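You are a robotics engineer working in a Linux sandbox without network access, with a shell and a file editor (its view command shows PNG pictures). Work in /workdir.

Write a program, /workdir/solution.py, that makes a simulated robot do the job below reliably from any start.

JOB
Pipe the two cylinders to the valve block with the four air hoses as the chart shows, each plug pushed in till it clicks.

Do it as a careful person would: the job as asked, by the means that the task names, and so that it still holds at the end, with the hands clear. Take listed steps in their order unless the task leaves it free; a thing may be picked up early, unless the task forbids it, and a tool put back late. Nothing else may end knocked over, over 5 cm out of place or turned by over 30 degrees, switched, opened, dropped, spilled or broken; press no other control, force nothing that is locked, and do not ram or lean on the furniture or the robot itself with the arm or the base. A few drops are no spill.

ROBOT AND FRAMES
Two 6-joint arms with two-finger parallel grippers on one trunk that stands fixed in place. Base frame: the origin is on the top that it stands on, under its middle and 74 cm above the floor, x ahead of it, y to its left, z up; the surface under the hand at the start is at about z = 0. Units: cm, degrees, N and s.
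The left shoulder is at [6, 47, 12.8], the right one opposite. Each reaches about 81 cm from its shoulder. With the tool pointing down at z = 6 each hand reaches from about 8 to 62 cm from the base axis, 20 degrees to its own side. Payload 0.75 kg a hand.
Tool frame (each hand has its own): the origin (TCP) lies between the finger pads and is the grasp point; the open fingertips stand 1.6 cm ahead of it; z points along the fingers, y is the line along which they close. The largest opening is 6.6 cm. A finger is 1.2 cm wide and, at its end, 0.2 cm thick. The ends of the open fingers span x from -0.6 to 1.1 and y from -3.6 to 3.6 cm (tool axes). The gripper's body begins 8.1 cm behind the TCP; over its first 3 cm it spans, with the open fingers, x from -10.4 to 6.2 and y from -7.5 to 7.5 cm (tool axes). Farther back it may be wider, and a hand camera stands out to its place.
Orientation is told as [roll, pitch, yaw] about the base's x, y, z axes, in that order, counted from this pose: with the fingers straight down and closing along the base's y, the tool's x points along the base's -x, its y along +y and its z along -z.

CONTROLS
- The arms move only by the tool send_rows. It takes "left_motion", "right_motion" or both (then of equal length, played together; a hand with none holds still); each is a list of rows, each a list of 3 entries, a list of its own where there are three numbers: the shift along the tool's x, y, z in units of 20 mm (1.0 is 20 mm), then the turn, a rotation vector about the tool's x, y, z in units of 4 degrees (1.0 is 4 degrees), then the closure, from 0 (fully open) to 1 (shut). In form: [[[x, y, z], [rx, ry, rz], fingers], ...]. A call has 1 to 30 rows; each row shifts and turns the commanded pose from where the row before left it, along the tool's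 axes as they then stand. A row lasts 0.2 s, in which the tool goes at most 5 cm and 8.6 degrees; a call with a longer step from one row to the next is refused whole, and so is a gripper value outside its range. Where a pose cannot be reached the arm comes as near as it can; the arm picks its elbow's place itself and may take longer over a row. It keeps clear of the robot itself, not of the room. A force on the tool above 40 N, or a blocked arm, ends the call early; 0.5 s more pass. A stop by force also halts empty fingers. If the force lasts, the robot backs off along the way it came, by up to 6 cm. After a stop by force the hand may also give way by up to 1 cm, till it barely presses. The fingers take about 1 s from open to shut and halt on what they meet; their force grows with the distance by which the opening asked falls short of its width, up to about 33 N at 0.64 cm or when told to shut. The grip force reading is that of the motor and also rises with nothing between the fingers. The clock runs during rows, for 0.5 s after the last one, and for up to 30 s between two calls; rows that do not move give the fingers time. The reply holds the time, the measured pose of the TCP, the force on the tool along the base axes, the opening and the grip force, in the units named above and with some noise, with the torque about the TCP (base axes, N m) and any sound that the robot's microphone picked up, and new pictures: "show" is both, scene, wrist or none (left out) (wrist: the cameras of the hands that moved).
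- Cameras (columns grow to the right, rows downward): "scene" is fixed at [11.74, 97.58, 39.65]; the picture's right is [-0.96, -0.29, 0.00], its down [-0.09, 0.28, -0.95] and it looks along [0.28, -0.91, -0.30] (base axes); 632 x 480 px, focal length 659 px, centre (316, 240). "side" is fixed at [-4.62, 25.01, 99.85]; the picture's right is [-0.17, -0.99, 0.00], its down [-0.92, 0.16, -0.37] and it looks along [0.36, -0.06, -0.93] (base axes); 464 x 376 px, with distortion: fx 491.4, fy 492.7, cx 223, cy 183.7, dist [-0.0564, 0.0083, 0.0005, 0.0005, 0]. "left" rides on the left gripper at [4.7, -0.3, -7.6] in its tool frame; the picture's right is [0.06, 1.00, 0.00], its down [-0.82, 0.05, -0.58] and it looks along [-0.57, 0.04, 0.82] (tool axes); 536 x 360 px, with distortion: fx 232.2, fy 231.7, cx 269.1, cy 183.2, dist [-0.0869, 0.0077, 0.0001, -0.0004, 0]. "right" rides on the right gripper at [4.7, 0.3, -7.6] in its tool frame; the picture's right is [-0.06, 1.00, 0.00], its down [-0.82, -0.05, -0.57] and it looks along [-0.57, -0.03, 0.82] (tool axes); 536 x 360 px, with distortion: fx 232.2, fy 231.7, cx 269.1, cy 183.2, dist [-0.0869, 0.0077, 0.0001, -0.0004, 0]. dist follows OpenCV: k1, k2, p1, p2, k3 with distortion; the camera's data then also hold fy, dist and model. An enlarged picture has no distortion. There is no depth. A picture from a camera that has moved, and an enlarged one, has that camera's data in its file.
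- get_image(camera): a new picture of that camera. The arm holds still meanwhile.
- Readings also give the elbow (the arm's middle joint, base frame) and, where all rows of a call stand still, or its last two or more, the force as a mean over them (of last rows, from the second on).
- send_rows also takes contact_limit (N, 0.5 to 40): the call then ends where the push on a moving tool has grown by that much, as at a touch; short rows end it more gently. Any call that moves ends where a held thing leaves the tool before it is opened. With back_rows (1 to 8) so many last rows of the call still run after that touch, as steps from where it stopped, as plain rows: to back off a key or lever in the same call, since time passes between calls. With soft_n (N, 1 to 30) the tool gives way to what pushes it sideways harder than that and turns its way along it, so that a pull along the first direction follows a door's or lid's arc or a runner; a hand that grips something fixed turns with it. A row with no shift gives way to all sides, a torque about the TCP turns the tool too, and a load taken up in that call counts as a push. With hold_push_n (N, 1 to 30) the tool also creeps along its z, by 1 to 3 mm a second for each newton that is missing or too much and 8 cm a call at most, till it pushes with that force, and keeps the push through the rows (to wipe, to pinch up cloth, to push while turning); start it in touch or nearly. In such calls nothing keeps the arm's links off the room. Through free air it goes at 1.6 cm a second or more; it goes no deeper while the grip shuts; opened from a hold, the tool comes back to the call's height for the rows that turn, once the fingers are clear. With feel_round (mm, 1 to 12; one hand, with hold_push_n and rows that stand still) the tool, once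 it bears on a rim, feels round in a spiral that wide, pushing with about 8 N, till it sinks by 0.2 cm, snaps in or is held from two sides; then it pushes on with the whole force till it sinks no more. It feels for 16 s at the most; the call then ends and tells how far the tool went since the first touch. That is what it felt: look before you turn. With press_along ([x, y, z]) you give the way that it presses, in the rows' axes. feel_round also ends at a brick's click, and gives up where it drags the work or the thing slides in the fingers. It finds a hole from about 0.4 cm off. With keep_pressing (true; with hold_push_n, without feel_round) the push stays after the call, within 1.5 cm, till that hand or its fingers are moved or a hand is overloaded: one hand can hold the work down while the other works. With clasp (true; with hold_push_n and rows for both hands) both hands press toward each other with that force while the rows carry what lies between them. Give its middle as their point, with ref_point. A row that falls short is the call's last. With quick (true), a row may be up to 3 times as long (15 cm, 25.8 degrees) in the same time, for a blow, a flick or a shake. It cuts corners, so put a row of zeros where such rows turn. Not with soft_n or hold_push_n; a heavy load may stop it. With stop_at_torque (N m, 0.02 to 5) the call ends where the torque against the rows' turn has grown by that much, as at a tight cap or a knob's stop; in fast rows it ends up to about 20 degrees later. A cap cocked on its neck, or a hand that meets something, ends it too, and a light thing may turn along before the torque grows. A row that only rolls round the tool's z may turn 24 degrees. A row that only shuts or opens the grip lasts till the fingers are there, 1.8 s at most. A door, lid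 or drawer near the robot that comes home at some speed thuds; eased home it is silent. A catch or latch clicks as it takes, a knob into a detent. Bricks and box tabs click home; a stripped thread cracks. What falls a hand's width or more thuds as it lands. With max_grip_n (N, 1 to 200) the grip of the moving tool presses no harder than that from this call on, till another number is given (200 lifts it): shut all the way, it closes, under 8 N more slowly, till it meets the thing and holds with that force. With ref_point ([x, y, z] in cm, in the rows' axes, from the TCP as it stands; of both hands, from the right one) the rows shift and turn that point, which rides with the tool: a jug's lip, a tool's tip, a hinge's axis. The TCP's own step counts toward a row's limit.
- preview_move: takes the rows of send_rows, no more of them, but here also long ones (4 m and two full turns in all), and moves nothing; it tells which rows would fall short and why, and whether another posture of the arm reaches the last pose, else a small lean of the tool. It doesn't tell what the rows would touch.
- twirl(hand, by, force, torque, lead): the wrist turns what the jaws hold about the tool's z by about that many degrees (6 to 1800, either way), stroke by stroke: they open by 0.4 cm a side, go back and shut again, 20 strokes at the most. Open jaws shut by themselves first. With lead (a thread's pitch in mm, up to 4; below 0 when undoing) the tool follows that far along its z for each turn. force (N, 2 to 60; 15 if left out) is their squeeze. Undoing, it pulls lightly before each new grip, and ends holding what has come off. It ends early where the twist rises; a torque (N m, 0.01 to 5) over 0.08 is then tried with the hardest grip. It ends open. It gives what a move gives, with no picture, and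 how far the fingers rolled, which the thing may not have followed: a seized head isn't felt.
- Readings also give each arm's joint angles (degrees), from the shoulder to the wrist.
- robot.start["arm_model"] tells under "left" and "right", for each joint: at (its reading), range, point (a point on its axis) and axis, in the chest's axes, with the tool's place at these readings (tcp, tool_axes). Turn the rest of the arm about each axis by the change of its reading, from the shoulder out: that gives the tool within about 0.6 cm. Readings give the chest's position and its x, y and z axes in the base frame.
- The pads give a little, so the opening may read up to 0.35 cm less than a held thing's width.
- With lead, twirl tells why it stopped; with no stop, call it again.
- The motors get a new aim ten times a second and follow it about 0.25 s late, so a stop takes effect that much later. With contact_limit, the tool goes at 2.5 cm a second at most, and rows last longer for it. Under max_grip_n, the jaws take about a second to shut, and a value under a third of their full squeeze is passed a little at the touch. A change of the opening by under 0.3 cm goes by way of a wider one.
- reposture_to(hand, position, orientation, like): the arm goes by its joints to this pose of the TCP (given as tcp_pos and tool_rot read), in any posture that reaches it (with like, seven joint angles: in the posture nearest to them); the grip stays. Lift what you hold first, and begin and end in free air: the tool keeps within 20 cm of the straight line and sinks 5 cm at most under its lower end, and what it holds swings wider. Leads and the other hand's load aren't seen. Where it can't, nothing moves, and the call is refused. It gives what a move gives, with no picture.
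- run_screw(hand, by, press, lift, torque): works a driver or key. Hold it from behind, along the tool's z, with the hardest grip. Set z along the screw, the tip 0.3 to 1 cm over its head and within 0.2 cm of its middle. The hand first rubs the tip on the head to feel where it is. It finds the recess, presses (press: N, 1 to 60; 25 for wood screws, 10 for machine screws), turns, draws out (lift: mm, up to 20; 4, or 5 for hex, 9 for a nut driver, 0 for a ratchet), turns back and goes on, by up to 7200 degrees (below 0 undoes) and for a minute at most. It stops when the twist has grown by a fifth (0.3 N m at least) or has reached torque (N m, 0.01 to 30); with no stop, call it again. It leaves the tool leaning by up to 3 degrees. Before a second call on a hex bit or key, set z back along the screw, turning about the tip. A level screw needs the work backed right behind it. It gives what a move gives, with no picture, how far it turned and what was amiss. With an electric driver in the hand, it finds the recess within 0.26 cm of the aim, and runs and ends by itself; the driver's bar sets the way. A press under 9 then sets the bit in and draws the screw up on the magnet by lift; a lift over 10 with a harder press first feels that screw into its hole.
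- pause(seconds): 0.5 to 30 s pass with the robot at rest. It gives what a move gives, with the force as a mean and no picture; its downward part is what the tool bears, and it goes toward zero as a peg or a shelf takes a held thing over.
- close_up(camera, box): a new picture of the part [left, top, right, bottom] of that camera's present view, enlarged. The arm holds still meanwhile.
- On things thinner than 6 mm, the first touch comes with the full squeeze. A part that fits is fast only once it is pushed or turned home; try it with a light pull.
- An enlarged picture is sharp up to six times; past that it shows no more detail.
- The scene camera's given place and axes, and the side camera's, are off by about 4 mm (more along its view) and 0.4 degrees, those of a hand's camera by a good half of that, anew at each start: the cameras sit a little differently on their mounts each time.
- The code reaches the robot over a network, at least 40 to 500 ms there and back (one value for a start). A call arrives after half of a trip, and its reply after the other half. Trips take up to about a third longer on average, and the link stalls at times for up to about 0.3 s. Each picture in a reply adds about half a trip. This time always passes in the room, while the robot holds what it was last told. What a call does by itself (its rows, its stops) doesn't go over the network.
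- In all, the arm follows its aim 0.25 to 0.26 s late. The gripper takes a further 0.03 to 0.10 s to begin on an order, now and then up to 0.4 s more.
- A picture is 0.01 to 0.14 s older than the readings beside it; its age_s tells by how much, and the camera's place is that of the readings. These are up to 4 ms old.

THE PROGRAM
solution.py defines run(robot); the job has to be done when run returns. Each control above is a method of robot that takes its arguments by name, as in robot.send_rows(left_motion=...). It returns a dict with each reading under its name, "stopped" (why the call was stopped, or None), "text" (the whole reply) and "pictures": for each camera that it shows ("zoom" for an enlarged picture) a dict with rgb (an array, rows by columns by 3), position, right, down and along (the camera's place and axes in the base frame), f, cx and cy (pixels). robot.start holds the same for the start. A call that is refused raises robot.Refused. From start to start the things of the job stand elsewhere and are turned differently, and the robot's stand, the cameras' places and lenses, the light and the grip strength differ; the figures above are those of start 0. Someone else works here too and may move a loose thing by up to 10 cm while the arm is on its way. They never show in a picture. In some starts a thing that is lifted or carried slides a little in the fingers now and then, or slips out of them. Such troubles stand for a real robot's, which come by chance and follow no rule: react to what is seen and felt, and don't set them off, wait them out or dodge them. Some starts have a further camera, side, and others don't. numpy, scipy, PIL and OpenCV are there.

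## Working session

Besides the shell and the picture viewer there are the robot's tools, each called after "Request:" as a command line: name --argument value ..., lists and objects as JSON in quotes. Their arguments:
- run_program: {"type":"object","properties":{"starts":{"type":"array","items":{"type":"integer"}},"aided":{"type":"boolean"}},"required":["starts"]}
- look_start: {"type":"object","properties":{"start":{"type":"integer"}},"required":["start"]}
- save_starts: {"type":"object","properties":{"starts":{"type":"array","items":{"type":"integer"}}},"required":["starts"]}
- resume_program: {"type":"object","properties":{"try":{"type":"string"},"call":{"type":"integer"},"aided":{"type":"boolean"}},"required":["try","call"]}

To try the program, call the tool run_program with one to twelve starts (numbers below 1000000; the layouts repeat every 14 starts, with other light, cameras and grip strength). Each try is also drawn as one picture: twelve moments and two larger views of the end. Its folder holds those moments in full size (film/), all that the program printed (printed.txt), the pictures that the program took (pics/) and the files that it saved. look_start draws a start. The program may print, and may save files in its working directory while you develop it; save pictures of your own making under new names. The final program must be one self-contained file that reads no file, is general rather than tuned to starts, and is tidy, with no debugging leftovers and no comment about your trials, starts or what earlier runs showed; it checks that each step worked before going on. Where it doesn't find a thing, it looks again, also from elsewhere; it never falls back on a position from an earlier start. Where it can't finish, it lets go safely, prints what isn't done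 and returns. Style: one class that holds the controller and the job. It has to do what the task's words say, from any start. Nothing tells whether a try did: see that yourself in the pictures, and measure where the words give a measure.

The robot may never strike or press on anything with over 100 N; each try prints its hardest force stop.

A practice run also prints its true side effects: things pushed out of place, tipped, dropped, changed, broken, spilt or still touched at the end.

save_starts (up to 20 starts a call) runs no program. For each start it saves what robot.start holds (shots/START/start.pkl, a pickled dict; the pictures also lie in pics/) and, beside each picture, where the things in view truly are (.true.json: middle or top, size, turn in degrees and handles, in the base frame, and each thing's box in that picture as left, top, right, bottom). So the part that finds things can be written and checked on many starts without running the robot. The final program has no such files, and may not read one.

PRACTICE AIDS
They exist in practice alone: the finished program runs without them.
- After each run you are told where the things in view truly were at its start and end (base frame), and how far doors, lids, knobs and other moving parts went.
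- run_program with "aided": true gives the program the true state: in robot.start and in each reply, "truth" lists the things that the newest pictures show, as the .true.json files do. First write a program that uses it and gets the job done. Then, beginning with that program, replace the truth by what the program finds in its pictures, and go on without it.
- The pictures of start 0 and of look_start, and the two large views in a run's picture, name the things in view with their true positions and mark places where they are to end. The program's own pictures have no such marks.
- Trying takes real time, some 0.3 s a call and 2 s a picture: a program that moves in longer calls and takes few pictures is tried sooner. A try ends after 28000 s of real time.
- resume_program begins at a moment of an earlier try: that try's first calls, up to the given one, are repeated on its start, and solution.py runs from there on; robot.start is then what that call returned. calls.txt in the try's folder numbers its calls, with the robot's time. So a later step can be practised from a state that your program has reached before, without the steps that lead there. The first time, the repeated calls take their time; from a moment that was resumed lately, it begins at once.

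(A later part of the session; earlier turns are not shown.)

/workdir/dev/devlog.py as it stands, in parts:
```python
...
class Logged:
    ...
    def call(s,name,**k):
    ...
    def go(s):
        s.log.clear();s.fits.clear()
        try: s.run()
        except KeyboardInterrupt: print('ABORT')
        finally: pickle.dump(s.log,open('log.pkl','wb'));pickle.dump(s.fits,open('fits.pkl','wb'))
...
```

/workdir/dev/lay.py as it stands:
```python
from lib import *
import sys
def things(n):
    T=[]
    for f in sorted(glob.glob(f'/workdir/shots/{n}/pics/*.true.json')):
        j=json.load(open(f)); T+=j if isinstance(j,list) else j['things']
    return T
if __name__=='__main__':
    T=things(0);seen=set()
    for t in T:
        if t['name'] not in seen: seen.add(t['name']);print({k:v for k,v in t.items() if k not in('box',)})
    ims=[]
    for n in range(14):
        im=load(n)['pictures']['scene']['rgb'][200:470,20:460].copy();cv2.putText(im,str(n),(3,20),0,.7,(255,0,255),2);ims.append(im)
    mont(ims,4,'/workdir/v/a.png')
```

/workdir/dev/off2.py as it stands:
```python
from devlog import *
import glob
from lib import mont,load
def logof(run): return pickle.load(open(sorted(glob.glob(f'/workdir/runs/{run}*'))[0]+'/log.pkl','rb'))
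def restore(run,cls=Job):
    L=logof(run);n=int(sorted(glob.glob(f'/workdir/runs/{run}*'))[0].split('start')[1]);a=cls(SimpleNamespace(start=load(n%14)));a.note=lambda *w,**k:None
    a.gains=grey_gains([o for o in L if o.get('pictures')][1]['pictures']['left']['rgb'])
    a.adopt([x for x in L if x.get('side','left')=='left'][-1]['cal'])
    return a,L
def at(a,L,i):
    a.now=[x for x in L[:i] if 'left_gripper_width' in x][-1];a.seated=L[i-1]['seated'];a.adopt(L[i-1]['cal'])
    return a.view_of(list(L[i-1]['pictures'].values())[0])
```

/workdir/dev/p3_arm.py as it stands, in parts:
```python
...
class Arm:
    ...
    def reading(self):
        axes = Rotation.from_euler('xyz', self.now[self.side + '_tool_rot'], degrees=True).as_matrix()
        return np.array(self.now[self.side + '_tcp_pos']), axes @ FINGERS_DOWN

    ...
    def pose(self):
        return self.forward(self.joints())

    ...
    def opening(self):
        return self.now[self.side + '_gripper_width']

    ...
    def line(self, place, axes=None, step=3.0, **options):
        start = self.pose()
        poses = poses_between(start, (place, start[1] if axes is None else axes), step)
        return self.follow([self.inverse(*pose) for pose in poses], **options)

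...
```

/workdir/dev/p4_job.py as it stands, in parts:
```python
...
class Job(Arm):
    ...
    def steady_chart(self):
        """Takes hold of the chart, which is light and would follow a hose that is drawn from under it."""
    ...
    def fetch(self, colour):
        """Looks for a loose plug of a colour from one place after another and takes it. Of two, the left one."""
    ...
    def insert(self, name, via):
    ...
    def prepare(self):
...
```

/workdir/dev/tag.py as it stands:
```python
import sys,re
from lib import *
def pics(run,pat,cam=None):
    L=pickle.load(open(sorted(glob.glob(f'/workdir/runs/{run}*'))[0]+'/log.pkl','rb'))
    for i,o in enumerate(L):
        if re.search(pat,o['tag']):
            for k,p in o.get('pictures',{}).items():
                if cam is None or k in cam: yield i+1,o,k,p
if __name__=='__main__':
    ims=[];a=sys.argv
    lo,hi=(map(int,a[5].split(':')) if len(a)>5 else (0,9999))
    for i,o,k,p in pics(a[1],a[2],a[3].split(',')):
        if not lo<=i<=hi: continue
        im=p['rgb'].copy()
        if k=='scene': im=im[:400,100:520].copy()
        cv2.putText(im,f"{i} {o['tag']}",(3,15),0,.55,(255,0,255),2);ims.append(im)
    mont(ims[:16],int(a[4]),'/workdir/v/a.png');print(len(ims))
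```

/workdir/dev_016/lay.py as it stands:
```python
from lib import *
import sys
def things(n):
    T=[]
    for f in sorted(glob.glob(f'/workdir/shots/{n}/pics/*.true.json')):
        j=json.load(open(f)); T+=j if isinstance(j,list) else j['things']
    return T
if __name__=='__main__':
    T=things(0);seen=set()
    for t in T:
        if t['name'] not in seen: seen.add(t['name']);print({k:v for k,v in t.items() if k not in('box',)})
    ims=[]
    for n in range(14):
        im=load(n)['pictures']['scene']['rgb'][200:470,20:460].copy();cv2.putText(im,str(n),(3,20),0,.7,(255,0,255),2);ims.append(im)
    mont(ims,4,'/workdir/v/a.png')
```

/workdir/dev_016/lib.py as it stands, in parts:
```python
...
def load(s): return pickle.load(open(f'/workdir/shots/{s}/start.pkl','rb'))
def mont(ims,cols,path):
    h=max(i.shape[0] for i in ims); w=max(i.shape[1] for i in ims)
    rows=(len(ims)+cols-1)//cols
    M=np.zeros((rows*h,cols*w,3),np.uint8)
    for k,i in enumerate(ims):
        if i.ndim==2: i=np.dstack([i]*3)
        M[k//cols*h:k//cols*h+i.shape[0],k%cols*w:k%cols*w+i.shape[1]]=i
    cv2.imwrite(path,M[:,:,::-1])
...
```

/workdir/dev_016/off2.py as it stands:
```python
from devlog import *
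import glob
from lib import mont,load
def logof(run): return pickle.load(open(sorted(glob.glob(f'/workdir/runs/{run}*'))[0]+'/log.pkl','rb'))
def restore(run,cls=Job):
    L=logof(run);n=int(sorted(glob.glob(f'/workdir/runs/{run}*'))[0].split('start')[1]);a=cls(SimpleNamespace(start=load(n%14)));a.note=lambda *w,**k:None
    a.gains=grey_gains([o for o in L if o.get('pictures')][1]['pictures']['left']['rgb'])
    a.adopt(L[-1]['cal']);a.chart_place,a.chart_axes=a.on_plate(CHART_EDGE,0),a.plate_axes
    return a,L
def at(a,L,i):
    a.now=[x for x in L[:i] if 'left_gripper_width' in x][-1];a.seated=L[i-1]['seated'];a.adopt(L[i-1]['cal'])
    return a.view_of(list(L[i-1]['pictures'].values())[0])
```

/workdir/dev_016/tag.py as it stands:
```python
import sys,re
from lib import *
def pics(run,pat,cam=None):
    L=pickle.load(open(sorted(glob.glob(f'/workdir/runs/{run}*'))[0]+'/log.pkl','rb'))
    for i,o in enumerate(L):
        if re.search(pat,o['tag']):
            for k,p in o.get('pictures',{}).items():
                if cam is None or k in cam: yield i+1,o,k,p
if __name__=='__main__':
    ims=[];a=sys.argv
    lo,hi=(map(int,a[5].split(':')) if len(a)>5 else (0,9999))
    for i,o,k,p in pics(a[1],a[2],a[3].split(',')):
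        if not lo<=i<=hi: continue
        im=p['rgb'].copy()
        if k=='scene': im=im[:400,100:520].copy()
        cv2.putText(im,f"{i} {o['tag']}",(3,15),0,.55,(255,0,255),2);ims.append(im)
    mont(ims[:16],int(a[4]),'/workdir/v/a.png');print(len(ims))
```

```bash
cd /workdir/dev; python -c "
from lib import *
ims=[cv2.imread(f'../runs/019_start0/pics/{n}_zoom.png')[...,::-1] for n in ('021','025','026','029','036','037')]
ims=[np.clip((i/255.)**.6*255,0,255).astype(np.uint8) for i in ims]
mont(ims,2,'/workdir/v/a.png')"
```

```text
(no output)
```

View /workdir/v/a.png

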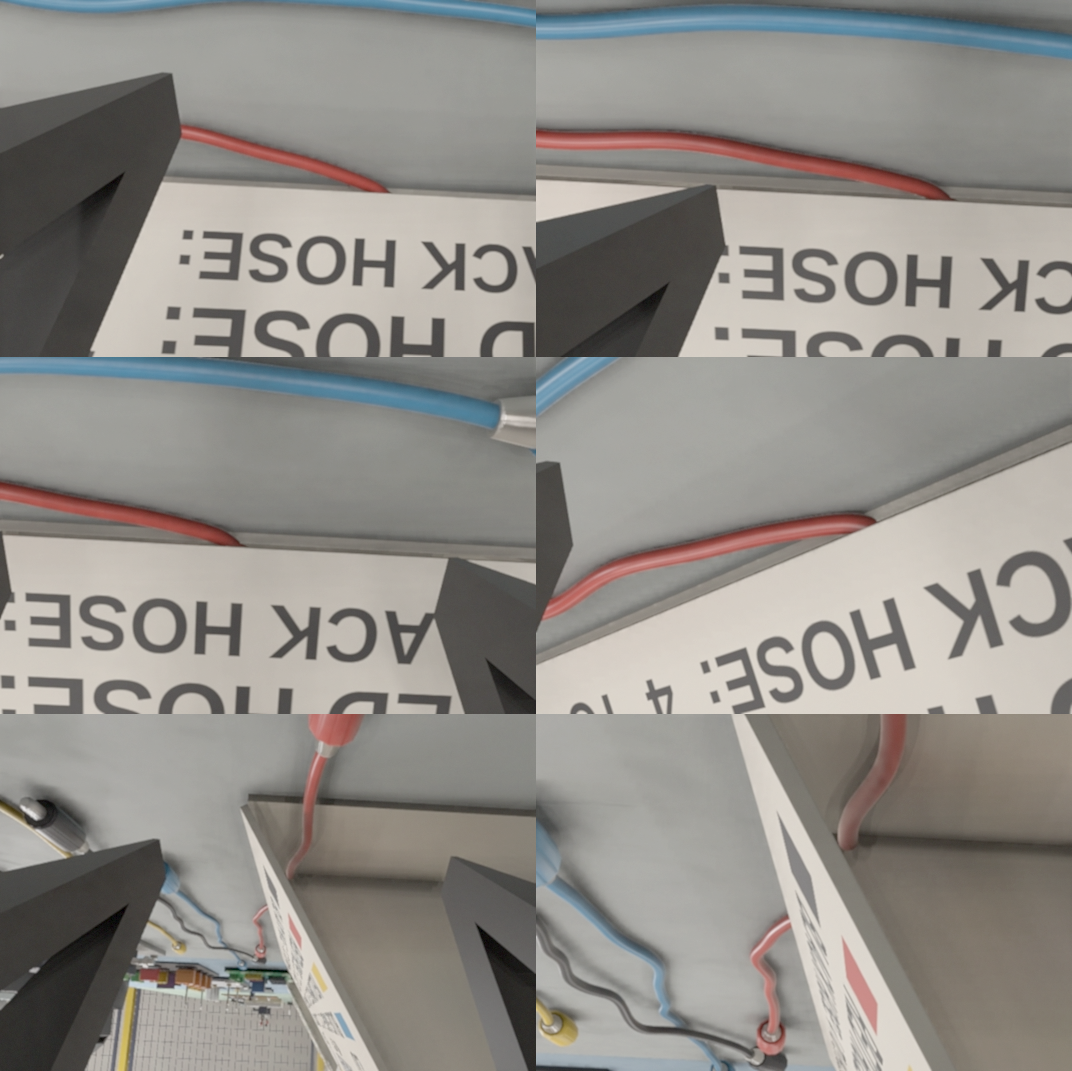

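```bash
cd /workdir/dev; cat lib.py; python -c "
from lib import *
from lay import things
ims=[]
for n in (0,4,10,11,5,2,9,3):
    P=load(n)['pictures'];print(n,list(P))
    seen=set()
    for t in things(n):
        k=(t['name'],tuple(t['centre']))
        if ('hose plug' in t['name'] or 'air line' in t['name']) and k not in seen: seen.add(k);print('   ',t['name'],t['centre'],t['yaw'])
"
```

```text
import numpy as np, cv2, pickle, json, glob
from scipy.spatial.transform import Rotation as Rot
from scipy.optimize import least_squares
np.set_printoptions(precision=2,suppress=True,linewidth=160)
R0=np.diag([-1.,1,-1])
def rmat(rpy): return Rot.from_euler('xyz',rpy,degrees=True).as_matrix()@R0
def rpy(R): return Rot.from_matrix(R@R0).as_euler('xyz',degrees=True)
def rv(v): return Rot.from_rotvec(v).as_matrix()
def unit(v): v=np.asarray(v,float); return v/np.linalg.norm(v)
class Cam:
    def __init__(s,p):
        s.rgb=p.get('rgb'); s.t=np.array(p['position'],float)
        M=np.array([p['right'],p['down'],p['along']],float).T
        u,_,vt=np.linalg.svd(M); s.R=u@vt
        s.f=np.array([p['f'],p.get('fy',p['f'])]); s.c=np.array([p['cx'],p['cy']],float)
        s.d=np.array(p.get('dist',[0]*5),float)
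    def dist(s,n):
        x,y=n[...,0],n[...,1]; r=x*x+y*y; k1,k2,p1,p2,k3=s.d
        g=1+r*(k1+r*(k2+r*k3))
        return np.stack([x*g+2*p1*x*y+p2*(r+2*x*x),y*g+p1*(r+2*y*y)+2*p2*x*y],-1)
    def proj(s,P,R=None,t=None):
        q=(np.asarray(P,float)-(s.t if t is None else t))@(s.R if R is None else R)
        return s.dist(q[...,:2]/q[...,2:])*s.f+s.c
    def ray(s,uv):
        m=(np.asarray(uv,float)-s.c)/s.f; n=m.copy()
        for _ in range(15): n=n+(m-s.dist(n))
        d=np.concatenate([n,np.ones(n.shape[:-1]+(1,))],-1)@s.R.T
        return d/np.linalg.norm(d,axis=-1,keepdims=True)
    def onz(s,uv,z):
        d=s.ray(uv); return s.t+d*((z-s.t[2])/d[...,2:])
def loadpic(path):
    p=json.load(open(path+'.json')); p['rgb']=cv2.imread(path+'.png')[:,:,::-1].copy(); return p
def load(s): return pickle.load(open(f'/workdir/shots/{s}/start.pkl','rb'))
def mont(ims,cols,path):
    h=max(i.shape[0] for i in ims); w=max(i.shape[1] for i in ims)
    rows=(len(ims)+cols-1)//cols
    M=np.zeros((rows*h,cols*w,3),np.uint8)
    for k,i in enumerate(ims):
        if i.ndim==2: i=np.dstack([i]*3)
        M[k//cols*h:k//cols*h+i.shape[0],k%cols*w:k%cols*w+i.shape[1]]=i
    cv2.imwrite(path,M[:,:,::-1])
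def ortho(c,z,x0=10,x1=60,y0=-25,y1=55,s=8):
    X,Y=np.meshgrid(np.arange(x1,x0,-1/s),np.arange(y1,y0,-1/s),indexing='ij')
    uv=c.proj(np.stack([X,Y,np.full_like(X,z)],-1)).astype(np.float32)
    return cv2.remap(c.rgb,uv[...,0],uv[...,1],cv2.INTER_LINEAR)
0 ['scene', 'right', 'left', 'side']
    blue hose plug [43.2, 27.4, 0.6] 179.0
    blue hose plug [42.2, -14.5, 0.6] 0.0
    yellow hose plug [39.2, 42.0, 0.6] -4.0
    yellow hose plug [36.8, 0.2, 0.6] 177.0
    red hose plug [51.7, 42.2, 0.7] -12.0
    red hose plug [46.3, 0.8, 0.6] 175.0
    black hose plug [40.7, 33.6, 0.6] -180.0
    black hose plug [45.4, -7.7, 0.6] 19.0
    air line chart [58.2, 15.1, 13.3] -90.0
4 ['scene', 'right', 'left', 'side']
    blue hose plug [38.7, 45.0, 0.7] 14.0
    blue hose plug [38.8, 4.2, 0.7] 168.0
    yellow hose plug [34.8, 27.7, 0.6] 25.0
    yellow hose plug [40.5, -13.1, 0.6] -179.0
    red hose plug [50.6, 42.0, 0.7] 176.0
    red hose plug [45.5, 0.6, 0.6] -5.0
    black hose plug [46.9, 32.2, 0.7] 147.0
    black hose plug [36.0, -6.7, 0.6] 7.0
10 ['scene', 'right', 'left', 'side']
    blue hose plug [47.9, 25.8, 0.6] 179.0
    blue hose plug [47.9, -16.2, 0.6] 0.0
    yellow hose plug [47.0, 43.0, 0.6] -11.0
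    yellow hose plug [39.3, 2.1, 0.6] -178.0
    red hose plug [55.3, 41.1, 0.7] 176.0
    red hose plug [50.8, -0.2, 0.7] -4.0
    black hose plug [41.9, 44.5, 0.6] 180.0
    black hose plug [44.3, 2.7, 0.6] -4.0
11 ['scene', 'right', 'left', 'side']
    blue hose plug [43.0, 27.7, 0.6] -177.0
    blue hose plug [45.4, -14.2, 0.6] 3.0
    yellow hose plug [31.8, 35.0, 1.9] -104.0
    yellow hose plug [36.7, -5.9, 0.6] 0.0
    red hose plug [50.2, 42.2, 0.7] -16.0
    red hose plug [45.5, 0.7, 0.7] 173.0
    black hose plug [36.0, 44.1, 0.6] -171.0
    black hose plug [40.0, 2.3, 0.6] 5.0
5 ['scene', 'right', 'left', 'side']
    blue hose plug [42.5, 29.0, 0.6] -158.0
    blue hose plug [52.3, -11.0, 0.7] 14.0
    yellow hose plug [37.1, 43.0, 0.6] -1.0
    yellow hose plug [36.5, 1.0, 0.6] 179.0
    red hose plug [45.8, 41.0, 0.6] 2.0
    red hose plug [46.4, -0.9, 0.6] -179.0
    black hose plug [40.6, 41.4, 0.7] 179.0
    black hose plug [40.1, -0.5, 0.7] -1.0
2 ['scene', 'right', 'left', 'side']
    blue hose plug [48.3, 29.4, 0.6] -167.0
    blue hose plug [53.8, -12.1, 0.6] 7.0
    yellow hose plug [41.3, 28.4, 0.6] -1.0
    yellow hose plug [40.4, -13.6, 0.6] 179.0
    red hose plug [50.1, 40.2, 0.6] 6.0
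    red hose plug [50.6, -1.4, 0.6] -171.0
    black hose plug [43.7, 41.4, 0.7] -179.0
    black hose plug [44.2, -0.5, 0.7] 1.0
9 ['scene', 'right', 'left', 'side']
    blue hose plug [48.7, 29.5, 0.6] -173.0
    blue hose plug [53.6, -12.1, 0.6] 6.0
    yellow hose plug [37.3, 44.3, 0.6] 6.0
    yellow hose plug [41.6, 2.6, 0.6] -174.0
    red hose plug [44.8, 42.7, 0.6] -171.0
    red hose plug [49.1, 1.0, 0.6] -1.0
    black hose plug [44.4, 32.0, 0.7] -173.0
    black hose plug [49.9, -9.6, 0.7] 8.0
3 ['scene', 'right', 'left', 'side']
    blue hose plug [48.9, 44.6, 0.6] 170.0
    blue hose plug [41.8, 3.2, 0.6] -9.0
    yellow hose plug [35.2, 45.6, 0.6] 3.0
    yellow hose plug [37.3, 3.7, 0.6] -177.0
    red hose plug [43.8, 30.0, 0.7] -159.0
    red hose plug [43.7, -11.9, 0.6] -4.0
    black hose plug [43.4, 37.8, 0.7] 175.0
    black hose plug [40.4, -4.0, 0.7] -3.0
```

```bash
cd /workdir/dev; sed -n '/steady_chart/,$p' ../runs/018_start0/printed.txt | cut -c1-220 | head -70
```

```text
35 steady_chart<run 64.9 [ 26.42 -28.28  16.93] F [-4.5, -1.5, 0.8] w 4.62 R  
36 steady_chart<run 67.2 [ 30.88 -28.     8.9 ] F [-6.7, -1.3, 2.4] w 4.62 R  
37 steady_chart<run 69.7 [ 30.56 -20.     9.03] F [-6.9, -2.5, 2.5] w 4.62 R  
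38 steady_chart<run 71.4 [ 30.58 -19.99   8.97] F [-4.2, -3.0, 2.0] w 0.28 R  
    > pinched 0.28 [-0.04  0.05  0.05] [-0.27 -0.36 -0.32]
39 PIC shot<run ('yellow', array([15.9, 27. ,  0.6]), 90)  
40 PIC shot<run ('yellow', array([15.9, 27. ,  0.6]), 90)  
41 fetch<run 73.9 [12.86 18.85 28.9 ] F [-4.0, 1.5, -4.2] w 6.62   
42 PIC fetch<run ('black', array([17.4, 18.6,  0.6]), 90)  
    > plug 1.19 [28.4  27.23  0.65] 88 6.7
    > plug 1.15 [ 22.9  -14.44   0.65] -96 2.5
    > plug 0.71 [28.17 23.56  0.65] -104 0.0
    > plug 0.56 [ 23.44 -10.93   0.65] 64 3.2
43 close_in<fetch 80.6 [27.77 26.79  8.9 ] F [-0.1, 0.4, 1.6] w 6.62   
44 PIC close_in<fetch ('red', array([28.4, 27.2,  0.7]), 90)  
    > near 1.15 [51.8  43.01  0.65] [0.03 1.   0.  ]
45 PIC measure_lying<close_in ('red', array([28.4, 27.2,  0.7]), 90)  
    > lying [51.93 43.04  0.54] [0.1  0.99 0.  ] 1.0 clutter [0. 0. 0.]
    > grasp 6.6 -32 60
46 take<fetch 84.5 [27.94 26.65  3.74] F [0.9, -0.9, 2.4] w 3.3   
47 PIC measure_lying<take ('red', array([28.4, 27.2,  0.7]), 90)  
    > lying [51.85 43.1   0.65] [ 0.11  0.99 -0.  ] 0.96 clutter [0. 0. 0.]
48 creep<set_down 86.3 [27.86 26.78  3.08] F [-1.9, 0.8, 1.6] w 3.3   
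49 set_down<take 87.3 [27.73 26.75  2.24] F [-3.0, 0.7, 1.1] w 3.3   
50 set_down<take 88.4 [27.68 26.72  1.82] F [-7.4, 1.5, 6.0] w 3.31   
51 set_down<take 89.4 [27.7 26.7  1.8] F [-13.8, 0.6, 12.9] w 3.41   
    > down [-0.08 -0.02  0.13]
52 take<fetch 91.0 [27.97 26.54  1.66] F [-3.9, 0.1, 3.9] w 1.15   
53 PIC shot<draw_clear ('red', array([28.5, 26.9,  0.7]), 91)  
54 PIC shot<draw_clear ('red', array([28.5, 26.8,  0.7]), 91)  
55 draw_clear<take 93.1 [27.89 26.46  1.73] F [0.3, 0.0, -2.5] w 1.15   
56 draw_clear<take 95.2 [26.79 28.36  2.24] F [3.4, -7.9, -3.4] w 1.15   
57 PIC shot<draw_clear ('red', array([27.3, 28.7,  1.2]), 90) [([56.8, 16.4, 13.3], -89.0)] 
58 PIC shot<draw_clear ('red', array([27.3, 28.7,  1.2]), 90) [([56.8, 16.5, 13.3], -89.0)] 
59 draw_clear<take 97.5 [ 29.52 -18.64   8.96] F [-1.8, 5.2, 1.4] w 0.28 R  
[-1.8, 5.2, 1.4]
60 draw_clear<take 99.9 [26.83 31.26  2.29] F [0.5, -19.3, -2.1] w 1.15   
61 PIC shot<draw_clear ('red', array([27.3, 31.7,  1.3]), 90) [([55.7, 18.1, 13.9], -91.0)] 
62 PIC shot<draw_clear ('red', array([27.4, 31.6,  1.3]), 90) [([55.7, 18.1, 13.9], -91.0)] 
63 draw_clear<take 102.3 [ 27.83 -16.72   9.  ] F [-0.8, 11.6, 2.2] w 0.31 R  
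[-0.8, 11.6, 2.2]
64 draw_clear<take 103.8 [26.59 31.08  2.22] F [-3.3, -2.4, -0.4] w 1.15  stopped in row 4 (left hand): the arm was blocked; the commanded pose is now the measured  
Traceback (most recent call last):
  File "solution.py", line 3, in run
    def run(robot): E(robot).go()
                    ~~~~~~~~~~~^^
  File "/workdir/dev/devlog.py", line 37, in go
    try: s.run()
         ~~~~~^^
  File "/workdir/dev/exp1.py", line 19, in run
    s.fetch('red')
    ~~~~~~~^^^^^^^
  File "/workdir/dev/p4_job.py", line 259, in fetch
    return self.take(colour, plug)
           ~~~~~~~~~^^^^^^^^^^^^^^
  File "/workdir/dev/p4_job.py", line 236, in take
    self.draw_clear()
    ~~~~~~~~~~~~~~~^^
  File "/workdir/dev/exp1.py", line 11, in draw_clear
    s.line(p+[*d,.6],step=.8);s.shot();print(s.helper.call('pause',seconds=.5)['right_ft_force'])
    ~~~~~~^^^^^^^^^^^^^^^^^^^
  File "/workdir/dev/p3_arm.py", line 144, in line
    return self.follow([self.inverse(*pose) for pose in poses], **options)
           ~~~~~~~~~~~^^^^^^^^^^^^^^^^^^^^^^^^^^^^^^^^^^^^^^^^^^^^^^^^^^^^
  File "/workdir/dev/p3_arm.py", line 128, in follow
    reply = self.send(aims, **options)
```

```bash
cd /workdir/dev; cat > exp1.py <<'E'
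from devlog import *
class E(X):
    def shot(s):
        o=s.call('get_image',camera='scene')
        print('      ',[(t['name'][:8],t['centre'],t['yaw'],t['tilt']) for t in o['truth'] if t['name'] in('red hose plug','air line chart')])
    def draw_clear(s):
        p,R=s.pose();s.shot()
        s.line(p+UP*.6)
        for k in range(3):
            o=s.call('send_rows',left_motion=[[[0,0,0],[0,0,0],1]]*20,hold_push_n=(12,22,30)[k],press_along=(s.reading()[1].T@np.array([0,1,0.])).tolist())
            print(o['text'][:600]);s.shot()
            print(s.helper.call('pause',seconds=.5)['right_ft_force'])
            if s.opening()<.9 or s.pose()[0][1]>p[1]+14: break
        raise KeyboardInterrupt
    def run(s):
        s.prepare()
        s.helper.steady_chart()
        s.fetch('red')
E
cat > ../solution.py <<'E'
import sys; sys.path.insert(0,'/workdir/dev')
from exp1 import *
def run(robot): E(robot).go()
E
```

```text
(no output)
```

Request:
run_program --starts '[4]' --aided true

```text
start 4: the program ran to its end; ended at 115 s after 61 calls; force stops 0; side effects: al red hose a is still touched; al chart is still touched; picture: runs/022_start4/film.png
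truly, at the start (base frame, cm): blue air hose middle [41.7, 24.6, 0.5]; blue hose plug middle [38.7, 45.0, 0.7], turned 14.0 degrees; blue hose plug middle [38.8, 4.2, 0.7], turned 168.0 degrees; yellow air hose middle [39.7, 7.8, 0.4]; yellow hose plug middle [34.8, 27.7, 0.6], turned 25.0 degrees; yellow hose plug middle [40.5, -13.1, 0.6], turned -179.0 degrees; red air hose middle [47.7, 21.3, 0.4]; red hose plug middle [50.6, 42.0, 0.7], turned 176.0 degrees; red hose plug middle [45.5, 0.6, 0.6], turned -5.0 degrees; black air hose middle [38.0, 13.6, 0.4]; black hose plug middle [46.9, 32.2, 0.7], turned 147.0 degrees; black hose plug middle [36.0, -6.7, 0.6], turned 7.0 degrees; plug-in relay middle [31.8, -37.2, 2.0], turned -90.0 degrees; relay unit chassis middle [30.3, -56.0, 4.1], turned -90.0 degrees; plug-in relay middle [31.8, -32.4, 2.0], turned -90.0 degrees; power converter middle [25.8, -37.2, 1.8], turned -90.0 degrees
truly, at the end (base frame, cm): blue air hose middle [40.4, 24.8, 0.5]; blue hose plug middle [38.6, 45.5, 0.7], turned -169.0 degrees; blue hose plug middle [38.7, 4.3, 0.7], turned -16.0 degrees; yellow air hose middle [39.7, 7.8, 0.4]; yellow hose plug middle [34.8, 27.7, 0.7], turned 26.0 degrees; yellow hose plug middle [40.5, -13.1, 0.6], turned -179.0 degrees; red air hose middle [46.2, 42.7, 1.4]; red hose plug middle [50.7, 61.9, 1.4], turned -172.0 degrees; red hose plug middle [46.0, 22.0, 0.7], turned 2.0 degrees; black air hose middle [37.2, 13.8, 0.3]; black hose plug middle [40.3, 34.4, 0.7], turned 179.0 degrees; black hose plug middle [35.8, -6.8, 0.7], turned 6.0 degrees; air line chart middle [57.6, 15.6, 13.3], turned -89.0 degrees; main board middle [43.8, -30.0, 2.5], turned -90.0 degrees; plug-in relay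 middle [31.8, -22.8, 2.0], turned -90.0 degrees; plug-in relay middle [31.8, -27.6, 2.0], turned -90.0 degrees

right_mean force: [-0.71, 2.39, 1.24]
right_wrist_torque: [-0.09, -0.08, -0.1]
right_gripper_width: 0.26
right_gripper_force: 32.8
right_joint angles: [25.4,
54 PIC shot<draw_clear ('red', array([27.8, 31.7,  1.2]), 77) [([57.6, 15.7, 13.3], -89.0)] 
       [('red hose', [51.1, 46.7, 1.2], -174.0, 77), ('red hose', [47.0, 17.0, 0.7], -164.0, 90), ('air line', [57.6, 15.7, 13.3], -89.0, 0)]
55 draw_clear<take 100.8 [ 30.38 -19.56   9.06] F [-1.3, 1.3, 2.5] w 0.26 R  
[-1.3, 1.3, 2.5]
56 draw_clear<take 105.7 [27.05 39.16  2.23] F [1.2, -1.0, -1.5] w 1.12   
time: 105.7
left_tcp_pos: [50.1, 54.49, 2.37]
left_tool_rot: [10.8, 26.4, -130.2]
left_ft_force: [1.2, -1.0, -1.5]
left_mean force: [3.46, -0.39, -2.09]
left_wrist_torque: [0.03, 0.1, 0.03]
left_gripper_width: 1.12
left_gripper_force: 33.1
left_joint angles: [-5.2, 15.2, 0.0, 117.2, -26.3, 23.0, -116.0]
left_elbow: [19.42, 48.27, 40.23]
right_tcp_pos: [52.96, -4.39, 8.96]
right_tool_rot: [90.7, -58.2, 1.9]
right_ft_force: [-1.3, 1.2, 2.0]
right_mean force: [-0.76, 0.93, 2.32]
right_wrist_torque: [-0.07, -0.04, -0.03]
right_gripper_width: 0.26
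right_gripper_force: 32.7
right_joint angles: [25.3
57 PIC shot<draw_clear ('red', array([27.4, 39.3,  0.9]), 76) [([57.6, 15.6, 13.3], -89.0)] 
       [('red hose', [50.7, 54.3, 0.9], -174.0, 76), ('red hose', [46.9, 16.5, 0.6], 26.0, 90), ('air line', [57.6, 15.6, 13.3], -89.0, 0)]
58 draw_clear<take 107.6 [ 30.38 -19.58   9.05] F [-0.8, 0.9, 2.5] w 0.26 R  
[-0.8, 0.9, 2.5]
59 draw_clear<take 112.5 [27.05 46.76  2.69] F [-4.0, -1.8, 0.2] w 1.12   
time: 112.5
left_tcp_pos: [50.12, 62.29, 2.95]
left_tool_rot: [11.6, 26.6, -130.0]
left_ft_force: [-4.0, -1.8, 0.2]
left_mean force: [-2.8, -1.11, 0.12]
left_wrist_torque: [0.03, 0.06, 0.03]
left_gripper_width: 1.12
left_gripper_force: 33.1
left_joint angles: [-17.5, 16.5, 0.0, 113.8, -10.7, 21.3, -141.3]
left_elbow: [19.47, 51.14, 39.79]
right_tcp_pos: [52.97, -4.41, 8.96]
right_tool_rot: [90.8, -58.2, 1.9]
right_ft_force: [-0.3, 0.6, 1.7]
right_mean force: [-0.74, 1.02, 2.19]
right_wrist_torque: [-0.09, -0.04, -0.07]
right_gripper_width: 0.26
right_gripper_force: 33.0
right_joint angles: [25
60 PIC shot<draw_clear ('red', array([27.4, 46.9,  1.4]), 75) [([57.6, 15.6, 13.3], -89.0)] 
       [('red hose', [50.7, 61.9, 1.4], -171.0, 75), ('red hose', [46.0, 22.0, 0.7], 2.0, 90), ('air line', [57.6, 15.6, 13.3], -89.0, 0)]
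61 draw_clear<take 114.4 [ 30.39 -19.59   9.05] F [0.1, 0.2, 2.9] w 0.26 R  
[0.1, 0.2, 2.9]
ABORT
```

```bash
cd /workdir; sed -n '/steady_chart/,/right_joint/p' runs/022_start4/printed.txt | cut -c1-220 | head -70; python - <<'E'
import sys;sys.path.insert(0,'dev')
from off2 import *
L=logof('022')
print(L[52]['text'])
E
cd dev; python tag.py 022 shot scene 2
```

```text
35 steady_chart<run 66.8 [ 26.47 -28.43  16.99] F [-4.7, -1.6, 1.2] w 4.61 R  
36 steady_chart<run 69.1 [ 30.86 -27.84   8.98] F [-4.9, -0.9, 1.5] w 4.61 R  
37 steady_chart<run 71.6 [ 30.56 -20.15   9.02] F [-6.1, -1.9, 2.0] w 4.61 R  
38 steady_chart<run 73.3 [ 30.71 -20.11   9.05] F [-3.4, -1.6, 2.2] w 0.26 R  
    > pinched 0.26 [ 0.11 -0.03  0.13] [-0.42 -0.35 -0.4 ]
39 fetch<run 74.7 [12.74 18.74 28.94] F [-3.8, 2.3, -3.0] w 6.6   
40 PIC fetch<run ('yellow', array([11.5, 12.7,  0.6]), 90)  
    > plug 1.19 [ 22.11 -14.5    0.65] -88 0.8
    > plug 1.18 [27.2  26.87  0.65] 88 5.0
    > plug 0.7 [26.82 23.2   0.65] -104 0.0
    > plug 0.61 [22.5   1.02  0.65] 88 1.0
41 close_in<fetch 81.7 [26.68 26.56  9.02] F [-0.2, -0.1, 2.3] w 6.6   
42 PIC close_in<fetch ('red', array([27.3, 27. ,  0.7]), 89)  
    > near 1.18 [50.11 42.85  0.65] [0.17 0.98 0.  ]
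43 PIC measure_lying<close_in ('red', array([27.3, 27. ,  0.7]), 89)  
    > lying [50.21 42.75  0.63] [0.11 0.99 0.  ] 0.99 clutter [0. 0. 0.]
    > grasp 5.0 -42 60
44 take<fetch 85.4 [26.86 26.64  3.94] F [1.1, -0.4, 2.0] w 3.71   
45 PIC measure_lying<take ('red', array([27.3, 27. ,  0.7]), 89)  
    > lying [50.2  42.78  0.74] [0.1  0.99 0.  ] 0.96 clutter [0. 0. 0.]
46 creep<set_down 87.3 [26.78 26.59  3.09] F [-4.1, 0.5, -0.5] w 3.71   
47 set_down<take 88.5 [26.79 26.4   2.37] F [-4.9, 0.3, 1.1] w 3.71   
48 set_down<take 89.6 [26.73 26.38  1.75] F [-4.5, 0.4, 1.1] w 3.71   
49 set_down<take 90.7 [26.94 26.57  1.71] F [-3.8, 1.1, 0.6] w 3.71   
    > down [ 0.14  0.03 -0.08]
50 take<fetch 92.2 [27.09 26.4   1.82] F [-2.9, -0.5, 2.5] w 1.19   
51 PIC shot<draw_clear ('red', array([27.5, 26.6,  0.7]), 90) [([57.9, 15.3, 13.3], -89.0)] 
       [('red hose', [50.8, 41.6, 0.7], 135.0, 90), ('red hose', [45.5, 1.1, 0.7], -1.0, 90), ('air line', [57.9, 15.3, 13.3], -89.0, 0)]
52 draw_clear<take 94.0 [26.92 26.4   2.01] F [1.2, -0.7, -3.6] w 1.19   
53 draw_clear<take 98.9 [27.39 31.53  2.46] F [3.9, 0.1, -2.1] w 1.12   
time: 98.9
left_tcp_pos: [50.37, 46.74, 2.48]
left_tool_rot: [11.1, 26.7, -129.7]
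left_ft_force: [3.9, 0.1, -2.1]
left_mean force: [3.28, -6.85, -2.82]
left_wrist_torque: [-0.1, -0.07, -0.04]
left_gripper_width: 1.12
left_gripper_force: 33.3
left_joint angles: [7.3, 15.6, 0.0, 116.6, -35.2, 27.8, -96.6]
left_elbow: [19.74, 45.38, 40.16]
right_tcp_pos: [52.96, -4.37, 8.97]
right_tool_rot: [90.7, -58.2, 1.9]
right_ft_force: [-1.6, 0.7, 2.3]
right_mean force: [-0.71, 2.39, 1.24]
right_wrist_torque: [-0.09, -0.08, -0.1]
right_gripper_width: 0.26
right_gripper_force: 32.8
right_joint angles: [25.4,
time: 98.9
left_tcp_pos: [50.37, 46.74, 2.48]
left_tool_rot: [11.1, 26.7, -129.7]
left_ft_force: [3.9, 0.1, -2.1]
left_mean force: [3.28, -6.85, -2.82]
left_wrist_torque: [-0.1, -0.07, -0.04]
left_gripper_width: 1.12
left_gripper_force: 33.3
left_joint angles: [7.3, 15.6, 0.0, 116.6, -35.2, 27.8, -96.6]
left_elbow: [19.74, 45.38, 40.16]
right_tcp_pos: [52.96, -4.37, 8.97]
right_tool_rot: [90.7, -58.2, 1.9]
right_ft_force: [-1.6, 0.7, 2.3]
right_mean force: [-0.71, 2.39, 1.24]
right_wrist_torque: [-0.09, -0.08, -0.1]
right_gripper_width: 0.26
right_gripper_force: 32.8
right_joint angles: [25.4, 54.5, 0.0, 68.9, 103.3, 71.3, -93.9]
right_elbow: [31.18, -35.14, 25.28]
left joints allow a turn about the tool's z of: [80.0, -270.0]
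chest position: [-0.0, -0.01, 12.8]
chest axes: [[1.0, 0.0, 0.0], [0.0, 1.0, 0.0], [0.0, 0.0, 1.0]]
4
```

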